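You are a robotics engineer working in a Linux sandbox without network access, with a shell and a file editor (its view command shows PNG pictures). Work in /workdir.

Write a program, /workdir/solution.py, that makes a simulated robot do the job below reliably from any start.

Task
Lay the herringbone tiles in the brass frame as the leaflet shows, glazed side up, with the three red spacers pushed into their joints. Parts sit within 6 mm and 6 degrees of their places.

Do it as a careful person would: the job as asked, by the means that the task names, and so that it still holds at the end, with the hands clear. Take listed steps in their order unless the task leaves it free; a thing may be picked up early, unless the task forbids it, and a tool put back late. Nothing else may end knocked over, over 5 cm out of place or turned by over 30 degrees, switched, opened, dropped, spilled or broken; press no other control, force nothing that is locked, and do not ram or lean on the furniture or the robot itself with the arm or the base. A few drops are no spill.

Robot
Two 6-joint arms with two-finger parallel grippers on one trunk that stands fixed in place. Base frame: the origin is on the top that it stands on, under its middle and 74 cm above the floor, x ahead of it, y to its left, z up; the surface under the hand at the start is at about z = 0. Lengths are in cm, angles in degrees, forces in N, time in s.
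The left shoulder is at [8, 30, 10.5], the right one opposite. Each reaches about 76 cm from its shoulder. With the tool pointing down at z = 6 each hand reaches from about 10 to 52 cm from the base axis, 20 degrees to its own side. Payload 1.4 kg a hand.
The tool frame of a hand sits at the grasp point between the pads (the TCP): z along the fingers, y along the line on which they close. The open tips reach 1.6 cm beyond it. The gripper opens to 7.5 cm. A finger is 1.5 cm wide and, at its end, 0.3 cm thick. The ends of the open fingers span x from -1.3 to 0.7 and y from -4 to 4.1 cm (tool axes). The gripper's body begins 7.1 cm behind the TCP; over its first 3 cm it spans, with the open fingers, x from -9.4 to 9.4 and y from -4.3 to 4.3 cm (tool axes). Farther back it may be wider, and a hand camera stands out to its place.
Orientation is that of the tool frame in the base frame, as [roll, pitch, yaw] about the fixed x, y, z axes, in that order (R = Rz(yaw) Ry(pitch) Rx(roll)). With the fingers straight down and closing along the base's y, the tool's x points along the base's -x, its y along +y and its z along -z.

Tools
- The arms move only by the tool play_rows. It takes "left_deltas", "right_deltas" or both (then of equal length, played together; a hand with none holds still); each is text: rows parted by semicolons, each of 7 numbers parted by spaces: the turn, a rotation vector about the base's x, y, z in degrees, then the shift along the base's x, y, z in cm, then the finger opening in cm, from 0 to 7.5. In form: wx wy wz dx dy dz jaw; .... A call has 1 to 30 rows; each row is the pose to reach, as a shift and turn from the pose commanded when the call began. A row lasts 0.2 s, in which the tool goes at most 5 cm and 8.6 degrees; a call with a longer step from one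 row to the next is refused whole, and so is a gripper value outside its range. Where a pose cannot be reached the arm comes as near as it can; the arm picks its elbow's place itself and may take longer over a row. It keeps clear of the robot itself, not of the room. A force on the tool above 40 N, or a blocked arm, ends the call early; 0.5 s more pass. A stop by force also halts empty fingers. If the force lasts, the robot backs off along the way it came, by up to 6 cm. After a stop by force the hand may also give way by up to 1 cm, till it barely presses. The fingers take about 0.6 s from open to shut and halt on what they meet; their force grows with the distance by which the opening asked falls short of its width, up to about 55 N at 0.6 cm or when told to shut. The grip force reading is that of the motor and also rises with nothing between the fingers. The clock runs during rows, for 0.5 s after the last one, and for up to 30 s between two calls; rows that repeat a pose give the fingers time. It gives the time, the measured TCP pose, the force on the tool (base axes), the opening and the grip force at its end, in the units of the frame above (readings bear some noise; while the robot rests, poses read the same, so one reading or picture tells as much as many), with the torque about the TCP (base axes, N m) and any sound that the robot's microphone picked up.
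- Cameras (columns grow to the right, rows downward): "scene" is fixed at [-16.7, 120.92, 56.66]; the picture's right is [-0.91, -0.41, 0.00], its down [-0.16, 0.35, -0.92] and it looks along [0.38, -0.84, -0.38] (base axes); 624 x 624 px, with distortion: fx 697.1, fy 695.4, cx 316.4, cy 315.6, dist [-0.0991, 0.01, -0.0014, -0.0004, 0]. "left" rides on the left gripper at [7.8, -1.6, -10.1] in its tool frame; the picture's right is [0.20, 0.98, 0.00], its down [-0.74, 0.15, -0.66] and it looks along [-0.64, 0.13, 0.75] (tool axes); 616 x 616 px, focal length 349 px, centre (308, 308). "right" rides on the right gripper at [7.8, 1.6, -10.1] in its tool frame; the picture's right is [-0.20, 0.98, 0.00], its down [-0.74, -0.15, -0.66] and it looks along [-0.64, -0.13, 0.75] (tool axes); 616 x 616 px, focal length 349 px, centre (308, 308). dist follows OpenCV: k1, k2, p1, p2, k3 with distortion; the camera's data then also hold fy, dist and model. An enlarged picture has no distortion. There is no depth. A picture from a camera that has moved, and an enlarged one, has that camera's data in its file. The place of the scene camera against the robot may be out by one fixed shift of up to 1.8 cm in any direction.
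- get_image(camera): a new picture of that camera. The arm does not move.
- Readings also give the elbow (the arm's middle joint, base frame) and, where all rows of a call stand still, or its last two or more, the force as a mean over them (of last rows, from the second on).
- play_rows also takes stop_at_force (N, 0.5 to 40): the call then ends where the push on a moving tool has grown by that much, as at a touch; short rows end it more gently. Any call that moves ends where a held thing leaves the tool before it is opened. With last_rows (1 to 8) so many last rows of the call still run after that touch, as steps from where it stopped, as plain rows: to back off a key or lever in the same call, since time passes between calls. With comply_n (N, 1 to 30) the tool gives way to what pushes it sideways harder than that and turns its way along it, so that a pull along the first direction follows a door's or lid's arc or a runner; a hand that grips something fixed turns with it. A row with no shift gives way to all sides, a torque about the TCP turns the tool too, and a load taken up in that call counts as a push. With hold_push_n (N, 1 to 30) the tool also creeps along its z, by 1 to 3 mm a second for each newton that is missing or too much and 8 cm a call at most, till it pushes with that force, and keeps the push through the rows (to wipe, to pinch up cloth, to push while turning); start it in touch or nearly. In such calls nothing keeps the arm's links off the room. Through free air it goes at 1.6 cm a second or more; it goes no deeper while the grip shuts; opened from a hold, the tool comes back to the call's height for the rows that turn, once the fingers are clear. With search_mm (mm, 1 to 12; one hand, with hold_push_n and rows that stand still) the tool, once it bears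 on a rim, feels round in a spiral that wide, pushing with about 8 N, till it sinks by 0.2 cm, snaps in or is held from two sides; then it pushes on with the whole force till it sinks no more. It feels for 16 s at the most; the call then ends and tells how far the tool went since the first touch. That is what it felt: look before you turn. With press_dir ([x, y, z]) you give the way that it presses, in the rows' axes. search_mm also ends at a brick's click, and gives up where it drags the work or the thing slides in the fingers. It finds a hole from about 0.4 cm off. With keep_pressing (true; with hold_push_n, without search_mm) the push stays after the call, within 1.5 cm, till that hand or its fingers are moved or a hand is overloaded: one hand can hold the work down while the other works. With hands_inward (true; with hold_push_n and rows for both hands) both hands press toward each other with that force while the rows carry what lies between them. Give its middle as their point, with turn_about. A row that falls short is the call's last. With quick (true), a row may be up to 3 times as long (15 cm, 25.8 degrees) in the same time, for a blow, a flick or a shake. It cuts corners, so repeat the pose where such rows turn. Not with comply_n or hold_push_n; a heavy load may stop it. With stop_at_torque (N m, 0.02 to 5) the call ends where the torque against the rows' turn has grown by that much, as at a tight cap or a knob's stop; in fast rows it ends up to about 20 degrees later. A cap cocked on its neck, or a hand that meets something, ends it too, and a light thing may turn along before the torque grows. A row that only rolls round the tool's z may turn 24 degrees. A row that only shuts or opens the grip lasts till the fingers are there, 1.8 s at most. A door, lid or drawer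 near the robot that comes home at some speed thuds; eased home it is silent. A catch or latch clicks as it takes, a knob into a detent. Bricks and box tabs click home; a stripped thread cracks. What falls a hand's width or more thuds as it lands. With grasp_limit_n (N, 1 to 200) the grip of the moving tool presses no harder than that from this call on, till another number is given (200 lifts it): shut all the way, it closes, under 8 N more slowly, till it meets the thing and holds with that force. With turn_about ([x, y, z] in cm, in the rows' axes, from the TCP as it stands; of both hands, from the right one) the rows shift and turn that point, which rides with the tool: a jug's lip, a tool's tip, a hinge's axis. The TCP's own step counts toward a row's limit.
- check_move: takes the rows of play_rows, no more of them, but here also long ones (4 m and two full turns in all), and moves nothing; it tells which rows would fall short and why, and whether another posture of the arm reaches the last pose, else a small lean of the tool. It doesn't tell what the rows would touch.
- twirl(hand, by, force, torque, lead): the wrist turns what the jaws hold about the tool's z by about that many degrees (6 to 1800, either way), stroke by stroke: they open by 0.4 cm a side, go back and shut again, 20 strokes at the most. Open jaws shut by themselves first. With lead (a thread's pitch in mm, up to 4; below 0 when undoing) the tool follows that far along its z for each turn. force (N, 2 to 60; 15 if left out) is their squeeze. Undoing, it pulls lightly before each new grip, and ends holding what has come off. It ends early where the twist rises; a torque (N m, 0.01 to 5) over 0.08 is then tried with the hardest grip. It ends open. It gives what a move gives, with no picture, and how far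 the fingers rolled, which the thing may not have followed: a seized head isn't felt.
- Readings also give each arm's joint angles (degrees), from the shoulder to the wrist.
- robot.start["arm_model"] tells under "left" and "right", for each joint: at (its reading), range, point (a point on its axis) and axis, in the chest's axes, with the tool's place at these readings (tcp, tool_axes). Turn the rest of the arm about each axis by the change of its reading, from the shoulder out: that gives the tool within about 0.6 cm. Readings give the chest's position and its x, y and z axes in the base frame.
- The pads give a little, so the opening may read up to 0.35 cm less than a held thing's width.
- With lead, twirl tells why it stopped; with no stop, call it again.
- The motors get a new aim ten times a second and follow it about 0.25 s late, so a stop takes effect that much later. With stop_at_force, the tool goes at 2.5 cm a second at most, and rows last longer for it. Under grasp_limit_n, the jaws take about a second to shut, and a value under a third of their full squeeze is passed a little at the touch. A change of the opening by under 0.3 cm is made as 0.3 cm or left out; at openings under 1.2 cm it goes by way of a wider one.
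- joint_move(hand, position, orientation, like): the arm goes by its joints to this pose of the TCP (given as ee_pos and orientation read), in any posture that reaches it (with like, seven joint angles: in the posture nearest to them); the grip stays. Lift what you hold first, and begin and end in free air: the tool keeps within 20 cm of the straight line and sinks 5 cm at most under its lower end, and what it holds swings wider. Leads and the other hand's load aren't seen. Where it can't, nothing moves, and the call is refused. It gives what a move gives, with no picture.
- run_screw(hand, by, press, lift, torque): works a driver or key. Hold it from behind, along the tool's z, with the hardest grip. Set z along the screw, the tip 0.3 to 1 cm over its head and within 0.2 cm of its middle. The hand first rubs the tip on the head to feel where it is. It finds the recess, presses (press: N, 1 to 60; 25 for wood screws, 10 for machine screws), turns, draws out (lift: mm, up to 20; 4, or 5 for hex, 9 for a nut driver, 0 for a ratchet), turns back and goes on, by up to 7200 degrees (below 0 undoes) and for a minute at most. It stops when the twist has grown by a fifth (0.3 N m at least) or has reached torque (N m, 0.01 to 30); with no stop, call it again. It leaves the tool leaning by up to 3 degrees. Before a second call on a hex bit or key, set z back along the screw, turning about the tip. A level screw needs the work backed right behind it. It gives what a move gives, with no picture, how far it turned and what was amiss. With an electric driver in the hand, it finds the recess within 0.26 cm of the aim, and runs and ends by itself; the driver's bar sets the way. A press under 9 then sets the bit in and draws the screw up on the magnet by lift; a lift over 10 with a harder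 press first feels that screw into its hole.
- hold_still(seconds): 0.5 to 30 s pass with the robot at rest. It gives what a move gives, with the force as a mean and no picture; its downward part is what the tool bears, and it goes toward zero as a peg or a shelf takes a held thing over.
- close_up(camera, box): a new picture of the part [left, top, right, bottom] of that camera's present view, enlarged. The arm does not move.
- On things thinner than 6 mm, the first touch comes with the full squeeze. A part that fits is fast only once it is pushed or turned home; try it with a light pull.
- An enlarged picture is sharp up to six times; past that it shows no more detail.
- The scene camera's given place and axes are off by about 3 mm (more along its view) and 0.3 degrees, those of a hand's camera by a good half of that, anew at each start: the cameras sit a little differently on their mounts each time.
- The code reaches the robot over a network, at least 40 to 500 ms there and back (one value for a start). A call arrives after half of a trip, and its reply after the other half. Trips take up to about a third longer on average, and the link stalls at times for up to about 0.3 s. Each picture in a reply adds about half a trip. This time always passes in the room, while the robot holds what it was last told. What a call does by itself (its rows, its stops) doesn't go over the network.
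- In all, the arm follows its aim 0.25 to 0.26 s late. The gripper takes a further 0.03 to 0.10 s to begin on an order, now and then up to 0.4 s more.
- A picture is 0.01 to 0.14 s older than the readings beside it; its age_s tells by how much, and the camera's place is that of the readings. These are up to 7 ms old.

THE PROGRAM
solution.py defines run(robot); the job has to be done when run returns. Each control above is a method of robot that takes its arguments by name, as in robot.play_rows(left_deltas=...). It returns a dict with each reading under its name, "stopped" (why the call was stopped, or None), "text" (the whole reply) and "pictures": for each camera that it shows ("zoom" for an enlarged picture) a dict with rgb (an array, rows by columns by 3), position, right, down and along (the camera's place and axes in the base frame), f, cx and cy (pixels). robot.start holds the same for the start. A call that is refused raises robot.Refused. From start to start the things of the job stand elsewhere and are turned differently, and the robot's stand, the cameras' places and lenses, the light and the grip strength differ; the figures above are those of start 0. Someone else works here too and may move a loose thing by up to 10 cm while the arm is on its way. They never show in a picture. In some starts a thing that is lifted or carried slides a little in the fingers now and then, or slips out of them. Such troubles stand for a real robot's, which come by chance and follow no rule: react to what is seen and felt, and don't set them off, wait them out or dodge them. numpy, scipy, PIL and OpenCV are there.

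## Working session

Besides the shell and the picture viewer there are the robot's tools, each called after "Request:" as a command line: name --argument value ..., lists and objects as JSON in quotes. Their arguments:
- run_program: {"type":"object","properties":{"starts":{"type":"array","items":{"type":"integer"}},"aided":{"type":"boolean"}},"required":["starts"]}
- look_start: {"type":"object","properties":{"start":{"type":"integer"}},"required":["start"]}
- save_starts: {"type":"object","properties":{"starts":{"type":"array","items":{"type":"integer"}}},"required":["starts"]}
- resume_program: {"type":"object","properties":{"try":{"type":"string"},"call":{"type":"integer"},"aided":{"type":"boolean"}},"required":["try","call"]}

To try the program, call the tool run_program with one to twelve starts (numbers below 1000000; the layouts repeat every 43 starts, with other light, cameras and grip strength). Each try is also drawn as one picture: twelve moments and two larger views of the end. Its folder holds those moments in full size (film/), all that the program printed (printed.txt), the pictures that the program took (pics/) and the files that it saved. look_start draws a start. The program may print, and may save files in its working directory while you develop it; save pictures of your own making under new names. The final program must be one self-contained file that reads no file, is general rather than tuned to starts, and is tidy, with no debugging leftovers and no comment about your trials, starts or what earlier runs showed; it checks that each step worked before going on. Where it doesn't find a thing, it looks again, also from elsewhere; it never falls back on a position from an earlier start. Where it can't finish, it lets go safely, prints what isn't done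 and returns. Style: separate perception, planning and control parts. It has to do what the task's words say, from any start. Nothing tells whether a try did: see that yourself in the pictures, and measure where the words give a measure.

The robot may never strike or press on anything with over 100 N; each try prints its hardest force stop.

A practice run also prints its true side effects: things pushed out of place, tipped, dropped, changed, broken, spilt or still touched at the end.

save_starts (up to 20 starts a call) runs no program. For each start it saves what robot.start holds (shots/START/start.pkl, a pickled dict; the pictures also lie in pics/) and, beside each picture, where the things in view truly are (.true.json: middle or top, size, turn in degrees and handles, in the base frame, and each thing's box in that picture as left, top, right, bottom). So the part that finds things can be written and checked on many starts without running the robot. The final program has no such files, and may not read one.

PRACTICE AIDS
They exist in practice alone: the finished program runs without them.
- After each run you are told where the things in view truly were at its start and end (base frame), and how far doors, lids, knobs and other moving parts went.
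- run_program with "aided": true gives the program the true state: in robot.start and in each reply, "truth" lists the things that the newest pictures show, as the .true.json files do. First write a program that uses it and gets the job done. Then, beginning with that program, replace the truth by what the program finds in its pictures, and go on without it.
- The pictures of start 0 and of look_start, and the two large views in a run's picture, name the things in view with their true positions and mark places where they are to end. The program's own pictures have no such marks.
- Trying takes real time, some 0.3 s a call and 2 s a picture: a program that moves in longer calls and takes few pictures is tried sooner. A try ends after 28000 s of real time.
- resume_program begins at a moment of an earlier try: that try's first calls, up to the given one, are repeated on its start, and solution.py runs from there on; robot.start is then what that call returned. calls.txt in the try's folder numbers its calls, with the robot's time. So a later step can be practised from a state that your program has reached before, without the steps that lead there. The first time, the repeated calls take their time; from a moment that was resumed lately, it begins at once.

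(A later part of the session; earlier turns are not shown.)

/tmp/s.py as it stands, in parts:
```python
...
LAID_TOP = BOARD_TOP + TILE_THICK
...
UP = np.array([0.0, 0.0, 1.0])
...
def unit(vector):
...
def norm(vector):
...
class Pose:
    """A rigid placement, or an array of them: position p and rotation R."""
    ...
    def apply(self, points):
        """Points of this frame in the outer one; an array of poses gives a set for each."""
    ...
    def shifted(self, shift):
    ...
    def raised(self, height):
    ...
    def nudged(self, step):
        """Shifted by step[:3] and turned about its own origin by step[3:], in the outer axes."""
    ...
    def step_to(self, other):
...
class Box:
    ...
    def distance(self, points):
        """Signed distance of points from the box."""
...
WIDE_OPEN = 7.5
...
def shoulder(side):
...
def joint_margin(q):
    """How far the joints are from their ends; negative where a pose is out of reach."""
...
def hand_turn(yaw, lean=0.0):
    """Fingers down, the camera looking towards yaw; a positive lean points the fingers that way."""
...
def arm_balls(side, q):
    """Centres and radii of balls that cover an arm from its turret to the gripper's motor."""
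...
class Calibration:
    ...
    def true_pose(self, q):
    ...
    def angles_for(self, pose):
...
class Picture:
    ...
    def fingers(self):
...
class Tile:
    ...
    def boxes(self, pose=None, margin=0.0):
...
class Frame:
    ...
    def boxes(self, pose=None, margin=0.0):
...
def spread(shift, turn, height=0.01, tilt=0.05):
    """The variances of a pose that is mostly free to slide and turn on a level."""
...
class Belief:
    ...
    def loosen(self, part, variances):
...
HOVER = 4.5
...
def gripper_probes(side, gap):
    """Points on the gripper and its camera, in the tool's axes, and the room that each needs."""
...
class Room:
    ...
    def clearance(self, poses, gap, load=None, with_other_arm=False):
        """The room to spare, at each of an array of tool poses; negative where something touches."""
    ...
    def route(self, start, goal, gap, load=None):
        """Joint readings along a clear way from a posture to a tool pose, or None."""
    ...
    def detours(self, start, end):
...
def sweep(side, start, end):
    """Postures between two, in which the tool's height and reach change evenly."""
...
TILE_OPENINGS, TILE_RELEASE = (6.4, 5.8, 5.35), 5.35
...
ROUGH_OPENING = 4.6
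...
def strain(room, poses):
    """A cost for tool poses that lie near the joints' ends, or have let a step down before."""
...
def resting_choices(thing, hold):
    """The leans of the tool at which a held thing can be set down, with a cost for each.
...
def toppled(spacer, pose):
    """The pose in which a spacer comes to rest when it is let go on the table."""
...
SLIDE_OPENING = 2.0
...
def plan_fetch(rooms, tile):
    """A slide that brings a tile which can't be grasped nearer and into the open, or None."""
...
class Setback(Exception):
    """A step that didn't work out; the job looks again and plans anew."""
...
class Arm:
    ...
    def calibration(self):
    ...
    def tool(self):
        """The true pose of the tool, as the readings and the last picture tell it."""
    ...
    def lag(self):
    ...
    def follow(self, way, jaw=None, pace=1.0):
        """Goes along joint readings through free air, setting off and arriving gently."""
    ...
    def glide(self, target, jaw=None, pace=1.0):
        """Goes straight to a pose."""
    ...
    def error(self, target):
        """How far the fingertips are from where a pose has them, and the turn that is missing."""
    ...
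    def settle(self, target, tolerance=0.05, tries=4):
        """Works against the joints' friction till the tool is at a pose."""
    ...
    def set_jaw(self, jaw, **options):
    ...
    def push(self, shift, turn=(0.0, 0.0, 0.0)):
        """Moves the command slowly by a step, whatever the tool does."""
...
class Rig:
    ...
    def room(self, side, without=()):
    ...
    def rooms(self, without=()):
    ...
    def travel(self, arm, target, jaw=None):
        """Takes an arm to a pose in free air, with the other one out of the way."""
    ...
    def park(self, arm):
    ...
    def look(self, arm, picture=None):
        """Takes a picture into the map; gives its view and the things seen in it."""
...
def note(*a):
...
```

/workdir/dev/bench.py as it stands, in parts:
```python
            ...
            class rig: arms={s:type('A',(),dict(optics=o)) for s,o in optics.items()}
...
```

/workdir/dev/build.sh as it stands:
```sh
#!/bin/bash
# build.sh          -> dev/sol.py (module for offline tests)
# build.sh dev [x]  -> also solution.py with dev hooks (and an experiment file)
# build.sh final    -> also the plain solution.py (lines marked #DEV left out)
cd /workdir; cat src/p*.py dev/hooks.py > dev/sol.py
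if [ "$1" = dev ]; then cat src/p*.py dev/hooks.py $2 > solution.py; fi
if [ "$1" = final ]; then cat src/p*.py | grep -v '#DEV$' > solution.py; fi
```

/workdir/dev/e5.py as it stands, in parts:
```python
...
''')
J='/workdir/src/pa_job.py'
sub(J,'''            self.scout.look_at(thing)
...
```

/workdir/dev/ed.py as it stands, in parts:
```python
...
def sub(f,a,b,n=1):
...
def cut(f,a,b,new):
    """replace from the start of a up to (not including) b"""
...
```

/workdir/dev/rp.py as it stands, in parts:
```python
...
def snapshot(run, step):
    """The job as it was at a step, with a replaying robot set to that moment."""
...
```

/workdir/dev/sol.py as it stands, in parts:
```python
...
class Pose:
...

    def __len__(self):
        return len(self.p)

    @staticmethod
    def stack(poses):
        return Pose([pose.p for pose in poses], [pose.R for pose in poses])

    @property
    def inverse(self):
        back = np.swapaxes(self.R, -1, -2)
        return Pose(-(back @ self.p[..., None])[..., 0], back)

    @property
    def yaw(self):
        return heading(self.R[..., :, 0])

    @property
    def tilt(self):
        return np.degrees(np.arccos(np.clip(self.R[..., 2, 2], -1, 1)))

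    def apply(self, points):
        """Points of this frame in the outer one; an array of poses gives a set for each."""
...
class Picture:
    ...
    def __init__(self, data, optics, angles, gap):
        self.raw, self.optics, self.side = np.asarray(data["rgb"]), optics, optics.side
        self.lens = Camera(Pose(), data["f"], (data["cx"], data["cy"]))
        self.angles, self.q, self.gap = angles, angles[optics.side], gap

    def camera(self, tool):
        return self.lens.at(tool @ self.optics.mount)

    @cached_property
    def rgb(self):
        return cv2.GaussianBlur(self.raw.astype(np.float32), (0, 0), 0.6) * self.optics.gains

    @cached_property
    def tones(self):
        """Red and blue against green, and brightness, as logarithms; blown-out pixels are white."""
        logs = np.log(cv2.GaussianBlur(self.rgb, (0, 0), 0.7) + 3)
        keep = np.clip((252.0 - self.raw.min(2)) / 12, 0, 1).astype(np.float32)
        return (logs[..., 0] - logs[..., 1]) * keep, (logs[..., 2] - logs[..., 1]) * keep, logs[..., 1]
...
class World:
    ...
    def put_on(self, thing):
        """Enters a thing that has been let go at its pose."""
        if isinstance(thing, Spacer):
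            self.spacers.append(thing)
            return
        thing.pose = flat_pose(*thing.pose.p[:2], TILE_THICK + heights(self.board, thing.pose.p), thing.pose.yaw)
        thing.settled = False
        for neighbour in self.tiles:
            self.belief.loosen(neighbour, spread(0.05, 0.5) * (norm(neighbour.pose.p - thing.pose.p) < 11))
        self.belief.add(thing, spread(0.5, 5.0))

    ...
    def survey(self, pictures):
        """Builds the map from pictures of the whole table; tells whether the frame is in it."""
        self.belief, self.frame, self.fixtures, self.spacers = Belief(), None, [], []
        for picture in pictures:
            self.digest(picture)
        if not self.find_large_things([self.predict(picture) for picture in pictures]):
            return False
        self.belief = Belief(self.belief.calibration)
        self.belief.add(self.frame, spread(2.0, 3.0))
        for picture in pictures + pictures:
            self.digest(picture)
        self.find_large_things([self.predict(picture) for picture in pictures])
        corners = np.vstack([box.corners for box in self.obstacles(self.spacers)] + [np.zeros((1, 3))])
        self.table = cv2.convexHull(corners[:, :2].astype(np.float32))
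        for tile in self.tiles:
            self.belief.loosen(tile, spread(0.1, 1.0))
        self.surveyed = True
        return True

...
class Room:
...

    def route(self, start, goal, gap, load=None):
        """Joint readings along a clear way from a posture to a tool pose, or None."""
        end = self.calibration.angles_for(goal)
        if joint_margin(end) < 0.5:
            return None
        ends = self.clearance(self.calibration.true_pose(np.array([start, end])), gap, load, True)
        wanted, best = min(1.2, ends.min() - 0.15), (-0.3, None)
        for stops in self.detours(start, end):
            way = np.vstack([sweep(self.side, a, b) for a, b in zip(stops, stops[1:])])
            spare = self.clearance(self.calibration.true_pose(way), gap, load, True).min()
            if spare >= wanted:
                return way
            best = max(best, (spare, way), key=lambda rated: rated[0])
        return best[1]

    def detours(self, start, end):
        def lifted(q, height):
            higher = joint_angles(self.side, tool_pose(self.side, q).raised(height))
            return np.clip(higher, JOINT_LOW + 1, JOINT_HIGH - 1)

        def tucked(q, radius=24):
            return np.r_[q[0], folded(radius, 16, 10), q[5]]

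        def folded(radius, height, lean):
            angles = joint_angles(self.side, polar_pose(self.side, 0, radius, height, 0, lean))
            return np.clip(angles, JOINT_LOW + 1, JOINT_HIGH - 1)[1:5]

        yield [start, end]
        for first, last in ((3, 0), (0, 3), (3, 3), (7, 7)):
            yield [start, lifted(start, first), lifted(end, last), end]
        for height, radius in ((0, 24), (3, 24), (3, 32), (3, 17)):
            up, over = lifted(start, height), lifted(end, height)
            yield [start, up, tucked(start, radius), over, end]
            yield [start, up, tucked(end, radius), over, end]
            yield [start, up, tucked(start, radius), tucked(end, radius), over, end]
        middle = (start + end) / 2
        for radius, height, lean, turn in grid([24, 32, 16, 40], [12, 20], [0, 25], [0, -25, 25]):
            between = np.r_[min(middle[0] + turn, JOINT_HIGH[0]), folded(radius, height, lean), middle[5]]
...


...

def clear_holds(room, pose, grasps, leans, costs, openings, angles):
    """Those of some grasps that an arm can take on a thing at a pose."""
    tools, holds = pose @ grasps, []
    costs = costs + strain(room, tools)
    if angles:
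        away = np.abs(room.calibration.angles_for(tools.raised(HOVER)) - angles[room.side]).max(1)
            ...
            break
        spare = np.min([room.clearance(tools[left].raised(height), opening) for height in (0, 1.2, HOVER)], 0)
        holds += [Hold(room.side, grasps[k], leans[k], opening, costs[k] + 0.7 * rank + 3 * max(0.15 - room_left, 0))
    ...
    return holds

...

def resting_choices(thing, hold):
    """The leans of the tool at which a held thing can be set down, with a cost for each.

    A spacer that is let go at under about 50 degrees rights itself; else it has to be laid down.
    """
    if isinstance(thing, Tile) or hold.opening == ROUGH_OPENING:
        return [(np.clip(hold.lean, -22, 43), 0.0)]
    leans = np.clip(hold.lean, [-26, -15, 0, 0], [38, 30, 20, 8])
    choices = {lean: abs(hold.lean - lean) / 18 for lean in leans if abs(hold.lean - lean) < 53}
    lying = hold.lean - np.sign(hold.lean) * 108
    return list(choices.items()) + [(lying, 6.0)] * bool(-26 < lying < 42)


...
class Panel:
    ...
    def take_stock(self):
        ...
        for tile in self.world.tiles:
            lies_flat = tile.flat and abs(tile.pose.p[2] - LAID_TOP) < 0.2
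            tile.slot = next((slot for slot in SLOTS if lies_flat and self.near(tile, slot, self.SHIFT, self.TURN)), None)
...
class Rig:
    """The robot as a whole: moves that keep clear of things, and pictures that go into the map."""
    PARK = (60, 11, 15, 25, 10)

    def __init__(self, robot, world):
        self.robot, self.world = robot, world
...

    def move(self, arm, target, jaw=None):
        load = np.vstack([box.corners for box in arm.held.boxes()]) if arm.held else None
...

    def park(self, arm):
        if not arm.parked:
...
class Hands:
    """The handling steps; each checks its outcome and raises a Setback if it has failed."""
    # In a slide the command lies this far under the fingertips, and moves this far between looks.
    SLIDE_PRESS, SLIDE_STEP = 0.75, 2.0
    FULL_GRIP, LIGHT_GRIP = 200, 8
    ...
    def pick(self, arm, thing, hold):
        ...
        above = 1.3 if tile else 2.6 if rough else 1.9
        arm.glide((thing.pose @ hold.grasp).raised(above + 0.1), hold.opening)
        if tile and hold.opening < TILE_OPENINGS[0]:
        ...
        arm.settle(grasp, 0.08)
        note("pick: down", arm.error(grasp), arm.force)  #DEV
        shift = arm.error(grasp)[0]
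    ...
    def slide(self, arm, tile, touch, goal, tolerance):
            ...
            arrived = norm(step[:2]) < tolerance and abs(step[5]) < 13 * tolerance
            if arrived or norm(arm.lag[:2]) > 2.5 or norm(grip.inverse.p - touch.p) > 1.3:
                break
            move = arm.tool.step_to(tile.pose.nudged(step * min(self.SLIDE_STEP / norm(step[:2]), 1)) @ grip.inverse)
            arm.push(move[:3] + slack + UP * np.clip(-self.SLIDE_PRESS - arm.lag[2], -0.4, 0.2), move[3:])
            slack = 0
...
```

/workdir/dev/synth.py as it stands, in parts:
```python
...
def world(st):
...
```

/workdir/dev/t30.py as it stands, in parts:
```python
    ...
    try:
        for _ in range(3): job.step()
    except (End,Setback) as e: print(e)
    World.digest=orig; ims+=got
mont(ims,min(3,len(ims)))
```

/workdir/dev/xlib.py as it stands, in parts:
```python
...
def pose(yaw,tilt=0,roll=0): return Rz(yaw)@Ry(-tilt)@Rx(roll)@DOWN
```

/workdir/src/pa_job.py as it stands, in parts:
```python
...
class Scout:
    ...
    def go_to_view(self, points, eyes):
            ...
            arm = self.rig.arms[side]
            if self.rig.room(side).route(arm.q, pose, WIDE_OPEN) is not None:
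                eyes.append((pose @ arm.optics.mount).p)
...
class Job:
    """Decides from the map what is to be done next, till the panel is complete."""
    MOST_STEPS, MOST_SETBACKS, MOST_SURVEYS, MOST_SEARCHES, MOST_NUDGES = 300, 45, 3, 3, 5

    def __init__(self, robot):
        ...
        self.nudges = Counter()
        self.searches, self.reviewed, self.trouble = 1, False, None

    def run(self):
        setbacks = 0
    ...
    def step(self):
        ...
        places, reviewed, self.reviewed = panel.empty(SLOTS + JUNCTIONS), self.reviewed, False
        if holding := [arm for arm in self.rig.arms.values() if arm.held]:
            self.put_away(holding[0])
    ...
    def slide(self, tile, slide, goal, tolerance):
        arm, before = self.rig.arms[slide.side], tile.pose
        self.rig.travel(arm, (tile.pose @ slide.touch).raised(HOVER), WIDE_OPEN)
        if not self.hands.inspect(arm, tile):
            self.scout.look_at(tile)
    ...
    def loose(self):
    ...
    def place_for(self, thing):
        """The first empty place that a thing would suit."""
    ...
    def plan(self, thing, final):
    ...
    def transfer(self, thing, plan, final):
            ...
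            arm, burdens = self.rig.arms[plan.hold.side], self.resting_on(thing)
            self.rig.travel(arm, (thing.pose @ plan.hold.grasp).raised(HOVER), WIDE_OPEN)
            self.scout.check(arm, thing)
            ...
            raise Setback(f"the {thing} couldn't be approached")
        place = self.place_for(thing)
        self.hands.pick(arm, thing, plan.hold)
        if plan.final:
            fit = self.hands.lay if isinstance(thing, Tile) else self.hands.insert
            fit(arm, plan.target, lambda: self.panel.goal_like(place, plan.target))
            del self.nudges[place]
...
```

View /workdir/dev/m.png

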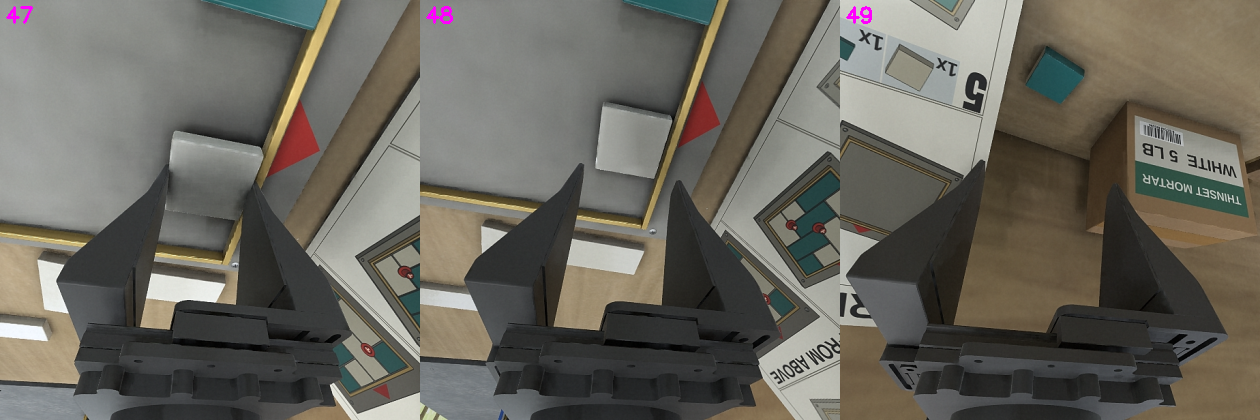

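```bash
cd /workdir/dev; cat > t32.py <<'E'
from rp import *
job,r=snapshot((18,10),9)
th=[t for t in job.world.tiles if t.pose.p[0]>60][0]
s=plan_fetch(job.rig.rooms([th]),th); arm=job.rig.arms['left']; room=job.rig.room('left')
goal=(th.pose@s.touch).raised(HOVER)
way=room.route(arm.q,goal,WIDE_OPEN)
P=room.calibration.true_pose(np.vstack([arm.q,way]))
print(room.clearance(P,WIDE_OPEN).round(1)); print(room.clearance(P,2.0).round(1))
probes,needs=gripper_probes('left',WIDE_OPEN)
for k in range(len(P)):
    d=job.world.fixtures[0].distance(P[k].apply(probes)); i=d.argmin(); c,rad=arm_balls('left',room.calibration.angles_for(P[k])); e=job.world.fixtures[0].distance(c)-rad
    print(P[k].p,d.min().round(2),probes[i],e.min().round(2),e.argmin())
E
OMP_NUM_THREADS=1 python t32.py
```

```text
[ 2.8  1.7  0.6  0.1 -0.3 -1.  -1.1 -1.1 -1.1 -1.2 -1.2]
[3.  3.  2.6 1.9 1.4 0.7 0.6 0.5 0.3 0.2 0.1]
[54.37 41.58 18.01] 2.96 [-0.45 -4.    1.6 ] 7.64 18
[55.04 41.85 16.94] 1.82 [-0.45 -4.    1.6 ] 6.67 18
[55.71 42.12 15.87] 0.71 [-0.45 -4.    1.6 ] 5.73 18
[56.39 42.39 14.8 ] 0.26 [-1.04 -4.19  0.6 ] 4.82 18
[57.06 42.67 13.73] -0.06 [-2.66 -4.79 -1.4 ] 3.95 18
[57.73 42.95 12.65] -0.45 [-7.85 -5.94 -5.  ] 3.13 18
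[58.39 43.23 11.58] -0.47 [-6.1  -5.94 -5.  ] 2.39 18
[59.06 43.52 10.5 ] -0.55 [-0.58 -5.72 -3.6 ] 1.76 18
[59.73 43.81  9.42] -0.54 [-0.87 -5.94 -5.  ] 1.29 18
[60.39 44.1   8.34] -0.42 [-1.12 -6.   -6.6 ] 1.03 18
[61.05 44.4   7.26] -0.48 [ 0.9 -6.  -6.6] 1.01 18
```

```bash
cd /workdir/dev; python - <<'E'
from ed import *
J='/workdir/src/pa_job.py'
# (g) memory
sub(2,'''    @cached_property
    def rgb(self):''','''    @property
    @lru_cache(2)
    def rgb(self):''')
sub(2,'''    @cached_property
    def tones(self):''','''    @property
    @lru_cache(2)
    def tones(self):''')
sub(2,'''    @cached_property
    def redness(self):''','''    @property
    def redness(self):''')
# (e)
sub(5,'spread(0.05, 0.5) * (norm(neighbour','spread(0.05, 0.5, 0, 0) * (norm(neighbour')
sub(5,'self.belief.loosen(tile, spread(0.1, 1.0))','self.belief.loosen(tile, spread(0.1, 1.0, 0, 0))')
sub(7,'lies_flat = tile.flat and abs(tile.pose.p[2] - LAID_TOP) < 0.2','lies_flat = tile.flat and abs(tile.pose.p[2] - LAID_TOP) < 0.3')
# (a) routes
cut(6,'    def route(self','    def detours(','''    def route(self, start, goal, gap, load=None):
        """Joint readings along a clear way from a posture to a tool pose, or None.

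        The way keeps well clear of everything, save near its ends if these are in tight places.
        """
        end = self.calibration.angles_for(goal)
        ends = self.calibration.true_pose(np.array([start, end]))
        tight = self.clearance(ends, gap, load, True) - 0.15
        if joint_margin(end) < 0.5 or tight[1] < -0.45:
            return None
        best = (-np.inf, None)
        for stops in self.detours(start, end):
            way = np.vstack([sweep(self.side, a, b) for a, b in zip(stops, stops[1:])])
            poses = self.calibration.true_pose(way)
            spare = self.clearance(poses, gap, load, True)
            wanted = (tight + 0.15 * norm(poses.p[:, None] - ends.p)).min(1)
            surplus = (spare - np.minimum(wanted, 1.2)).min()
            if surplus >= 0:
                return way
            if surplus > best[0] and (spare > np.minimum(wanted - 0.15, 0)).all():
                best = (surplus, way)
        return best[1]

''')
cut(8,'    def move(self, arm','    def park(','''    def hover(self, arm, pose, opening):
        """Takes an arm over a pose, with the fingers wide open for a good view if there is room."""
        spare = self.room(arm.side).clearance(pose.shifted(UP * np.array([[HOVER], [HOVER - 1.5]])), WIDE_OPEN)
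        self.travel(arm, pose.raised(HOVER), WIDE_OPEN if spare.min() > 0.8 else opening)

    def way_to(self, arm, target):
        load = np.vstack([box.corners for box in arm.held.boxes()]) if arm.held else None
        return self.room(arm.side).route(arm.q, target, round(arm.gap, 1) if arm.held else self.TRAVEL_OPENING, load)

    def move(self, arm, target, jaw=None):
        """Goes to a pose with the fingers close together; where there is no way, it backs out."""
        way, back, arm.way_back = self.way_to(arm, target), arm.way_back, None
        if arm.jaw > self.TRAVEL_OPENING:
            arm.set_jaw(self.TRAVEL_OPENING)
        if way is None:
            if back is not None and not arm.held:
                arm.follow(back)
            raise Setback(f"no clear way for the {arm.side} arm")
        arm.way_back = np.vstack([way[::-1], arm.q])
        if np.abs(way[-1] - arm.q).max() > 12:
            arm.residual = np.zeros(6)
        arm.follow(way, pace=0.75 if arm.held else 1.0)
        if jaw is not None:
            arm.set_jaw(jaw)

''')
sub(8,'    PARK = (60, 11, 15, 25, 10)\n','    PARK = (60, 11, 15, 25, 10)\n    TRAVEL_OPENING = 2.0\n')
sub(J,'if self.rig.room(side).route(arm.q, pose, WIDE_OPEN) is not None:','if self.rig.way_to(arm, pose) is not None:')
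sub(J,'''        self.rig.travel(arm, (tile.pose @ slide.touch).raised(HOVER), WIDE_OPEN)
        if not''','''        self.rig.hover(arm, tile.pose @ slide.touch, SLIDE_OPENING)
        if not''')
sub(J,'''            self.rig.travel(arm, (tile.pose @ slide.touch).raised(HOVER), WIDE_OPEN)''','''            self.rig.hover(arm, tile.pose @ slide.touch, SLIDE_OPENING)''')
sub(J,'self.rig.travel(arm, (thing.pose @ plan.hold.grasp).raised(HOVER), WIDE_OPEN)','self.rig.hover(arm, thing.pose @ plan.hold.grasp, plan.hold.opening)')
# (b) approach
sub(7,'def clear_holds(','''def drawn_back(tools, distance):
    """Tool poses on the way down to some; that way lies in the plane between the fingers."""
    closing = tools.R[..., 1]
    return tools.shifted(distance * unit(UP - closing * closing[..., 2:]))


def clear_holds(''')
sub(7,'costs = costs + strain(room, tools)\n    if angles','costs = costs + strain(room, tools) + np.abs(tools.R[:, 2, 1])\n    if angles')
sub(7,'spare = np.min([room.clearance(tools[left].raised(height), opening) for height in (0, 1.2, HOVER)], 0)',
'''way = [drawn_back(tools[left], distance) for distance in (0, 1.0, 2.2)] + [tools[left].raised(HOVER)]
        spare = np.min([room.clearance(poses, opening) for poses in way], 0)''')
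cut(9,'        arm.glide((thing.pose @ hold.grasp).raised(above + 0.1)','        note("pick: down"','''        arm.glide(drawn_back(thing.pose @ hold.grasp, above + 0.1), hold.opening)
        if tile and hold.opening < TILE_OPENINGS[0]:
            self.rig.look(arm)
        grasp = thing.pose @ hold.grasp
        arm.settle(drawn_back(grasp, above), 0.1, tries=2)
        arm.glide(grasp, pace=0.5)
        note("pick: first", arm.error(grasp), arm.force)  #DEV
        if arm.error(grasp)[0][2] > -0.8:
            arm.settle(grasp, 0.08)
''')
# (c) upside down
cut(7,'def resting_choices(','    leans = np.clip(hold.lean','''def resting_choices(thing, hold):
    """The leans of the tool at which a held thing can be set down, with a cost for each.

    A spacer that is let go at under about 50 degrees rights itself; else it has to be laid down.
    It must not be left standing on its knob, which can't be taken then.
    """
    if isinstance(thing, Tile):
        return [(np.clip(hold.lean, -22, 43), 0.0)]
    if hold.opening == ROUGH_OPENING:
        return [(lean, abs(hold.lean - lean) / 100) for lean in {np.clip(hold.lean, -24, 38), -24, 0, 38}
                if Pose(R=hand_turn(0.0, lean) @ hold.grasp.R.T).tilt < 136]
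''')
# (d) press
sub(9,'''    # In a slide the command lies this far under the fingertips, and moves this far between looks.
    SLIDE_PRESS, SLIDE_STEP = 0.75, 2.0''','''    # In a slide the command lies this far under the fingertips, and moves this far between looks.
    SLIDE_PRESS, SLIDE_STEP = 0.85, 2.0''')
sub(9,'''        for _ in range(3):
            if arm.lag[2] > 0.2 - self.SLIDE_PRESS:
                arm.push(UP * max(-self.SLIDE_PRESS - arm.lag[2], -0.55))
''','''        press = self.SLIDE_PRESS * arm.softness
        for _ in range(3):
            if arm.lag[2] > 0.2 - press:
                arm.push(UP * max(-press - arm.lag[2], -0.7 * press))
''')
sub(9,'if arrived or norm(arm.lag[:2]) > 2.5 or','if arrived or norm(arm.lag[:2]) > 1.6 + press or')
sub(9,'np.clip(-self.SLIDE_PRESS - arm.lag[2], -0.4, 0.2)','np.clip(-press - arm.lag[2], -0.4, 0.3)')
sub(9,"            move = arm.tool.step_to(tile.pose.nudged(step * min","            press = self.SLIDE_PRESS * arm.softness\n            move = arm.tool.step_to(tile.pose.nudged(step * min")
sub(8,'''    @property
    def friction_lag(self):''','''    @property
    def softness(self):
        """How much more the hand gives to a push from below here than at a middling reach."""
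        return max(norm((self.reading.p - shoulder(self.side))[:2]) / 34, 1) ** 2

    @property
    def friction_lag(self):''')
# (f) loop guard
sub(J,'MOST_STEPS, MOST_SETBACKS, MOST_SURVEYS, MOST_SEARCHES, MOST_NUDGES = 300, 45, 3, 3, 5',
      'MOST_STEPS, MOST_SETBACKS, MOST_IDLE_MOVES, MOST_SURVEYS, MOST_SEARCHES, MOST_NUDGES = 300, 45, 36, 3, 3, 5')
sub(J,'''        self.searches, self.reviewed, self.trouble = 1, False, None
''','''        self.searches, self.reviewed, self.trouble = 1, False, None
        self.fewest_empty, self.idle_moves = np.inf, 0
''')
sub(J,'''        if holding := [arm''','''        if len(places) < self.fewest_empty:
            self.fewest_empty, self.idle_moves = len(places), 0
        if self.idle_moves > self.MOST_IDLE_MOVES:
            self.trouble = "the parts are being moved about without progress"
            return False
        if holding := [arm''')
sub(J,'''        arm, before = self.rig.arms[slide.side], tile.pose
''','''        arm, before = self.rig.arms[slide.side], tile.pose
        self.idle_moves += 1
''')
sub(J,'''        place = self.place_for(thing)
        self.hands.pick''','''        place = self.place_for(thing)
        self.idle_moves += 1
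        if self.idle_moves > 5 and not plan.final:
            self.world.failures.append(self.rig.aim)
        self.hands.pick''')
E
./build.sh; cat > t26.py <<'E'
from rp import *
job,r=snapshot((18,10),34)
job.panel.put_off=Counter()
th=job.loose()[0]; print(th,th.pose.tilt)
p=job.plan(th,True); print(p.hold[2:],p.target.p,p.target.tilt,p.cost,toppled(th,p.target).tilt)
E
OMP_NUM_THREADS=1 python t26.py; OMP_NUM_THREADS=1 python fx.py 18,10; grep -n -B8 "show where" ../runs/018_start16/notes.txt | cut -c1-160 | tail -22
```

```text
spacer 178.96114746134154
(np.float64(-15.0), 4.6, np.float64(17.523769699359445)) [14.   -4.    1.85] 128.03746854869576 38.42883259362087 109.22490868207775
10 cpu 18 rss 400 leaf [ 0.3 -0.2  0.1] thin [-0.2  0.9 -0.9] rack [-0.2 -0.   2.1]
1-[0 p0] STEP 0
2-[42 p20] STEP 1
3:[44 p21] SETBACK the spacer doesn't show where it was
--
434-[1096 p326] insert: down 0.25 [ 0.01 -0.   -0.43] [0.04 0.32 0.1 ] [-1.3 -1.   1.1] [-0.09  0.14 -0.3 ]
435-[1097 p326] insert: down -0.3 [ 0.04 -0.08 -0.06] [-0.24 -0.23  0.21] [ 1.5 -0.3  3.7] [-0.05  0.07 -0.65]
436-[1098 p326] insert: press [ 0.05 -0.1  -0.03] [-0.57 -0.32  0.52] [ 3.  -1.4  3.3] [-0.03  0.06 -1.12]
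437-[1099 p326] insert: press [ 0.07 -0.18 -0.  ] [-1.03 -0.43  0.88] [ 6.4 -2.8  8.4] [ 0.   -0.01 -1.58]
438-[1100 p326] insert: press [ 0.12 -0.25  0.1 ] [-1.36 -0.52  1.09] [ 1.3 -1.9 10.8] [ 0.05 -0.07 -1.97]
439-[1103 p328] held True [-0.65 -0.03  2.38] [  36.25  -16.39 -129.24] residual [ 0.06 -0.04  0.08 -0.1   0.12 -0.21]
440-[1108 p330] PLACED spacer [ 0.31  0.15  0.09  0.   -0.65 -0.63]
441-[1108 p330] STEP 47
442:[1125 p341] SETBACK the long teal tile doesn't show where it was
443-[1125 p341] STEP 48
444-[1127 p342] search [ 33. -15.   1.] right 416
445-[1127 p342] STEP 49
446:[1144 p353] SETBACK the square white tile doesn't show where it was
```

```bash
cd /workdir/dev && ./build.sh dev && wc -l /workdir/solution.py /workdir/src/*.py
```

```text
  3052 /workdir/solution.py
    42 /workdir/src/p0_head.py
   299 /workdir/src/p1_geometry.py
   552 /workdir/src/p2_pictures.py
   239 /workdir/src/p3_shapes.py
    85 /workdir/src/p4_belief.py
   402 /workdir/src/p5_world.py
   159 /workdir/src/p6_clearance.py
   401 /workdir/src/p7_transfers.py
   212 /workdir/src/p8_control.py
   264 /workdir/src/p9_hands.py
   351 /workdir/src/pa_job.py
  6058 total
```

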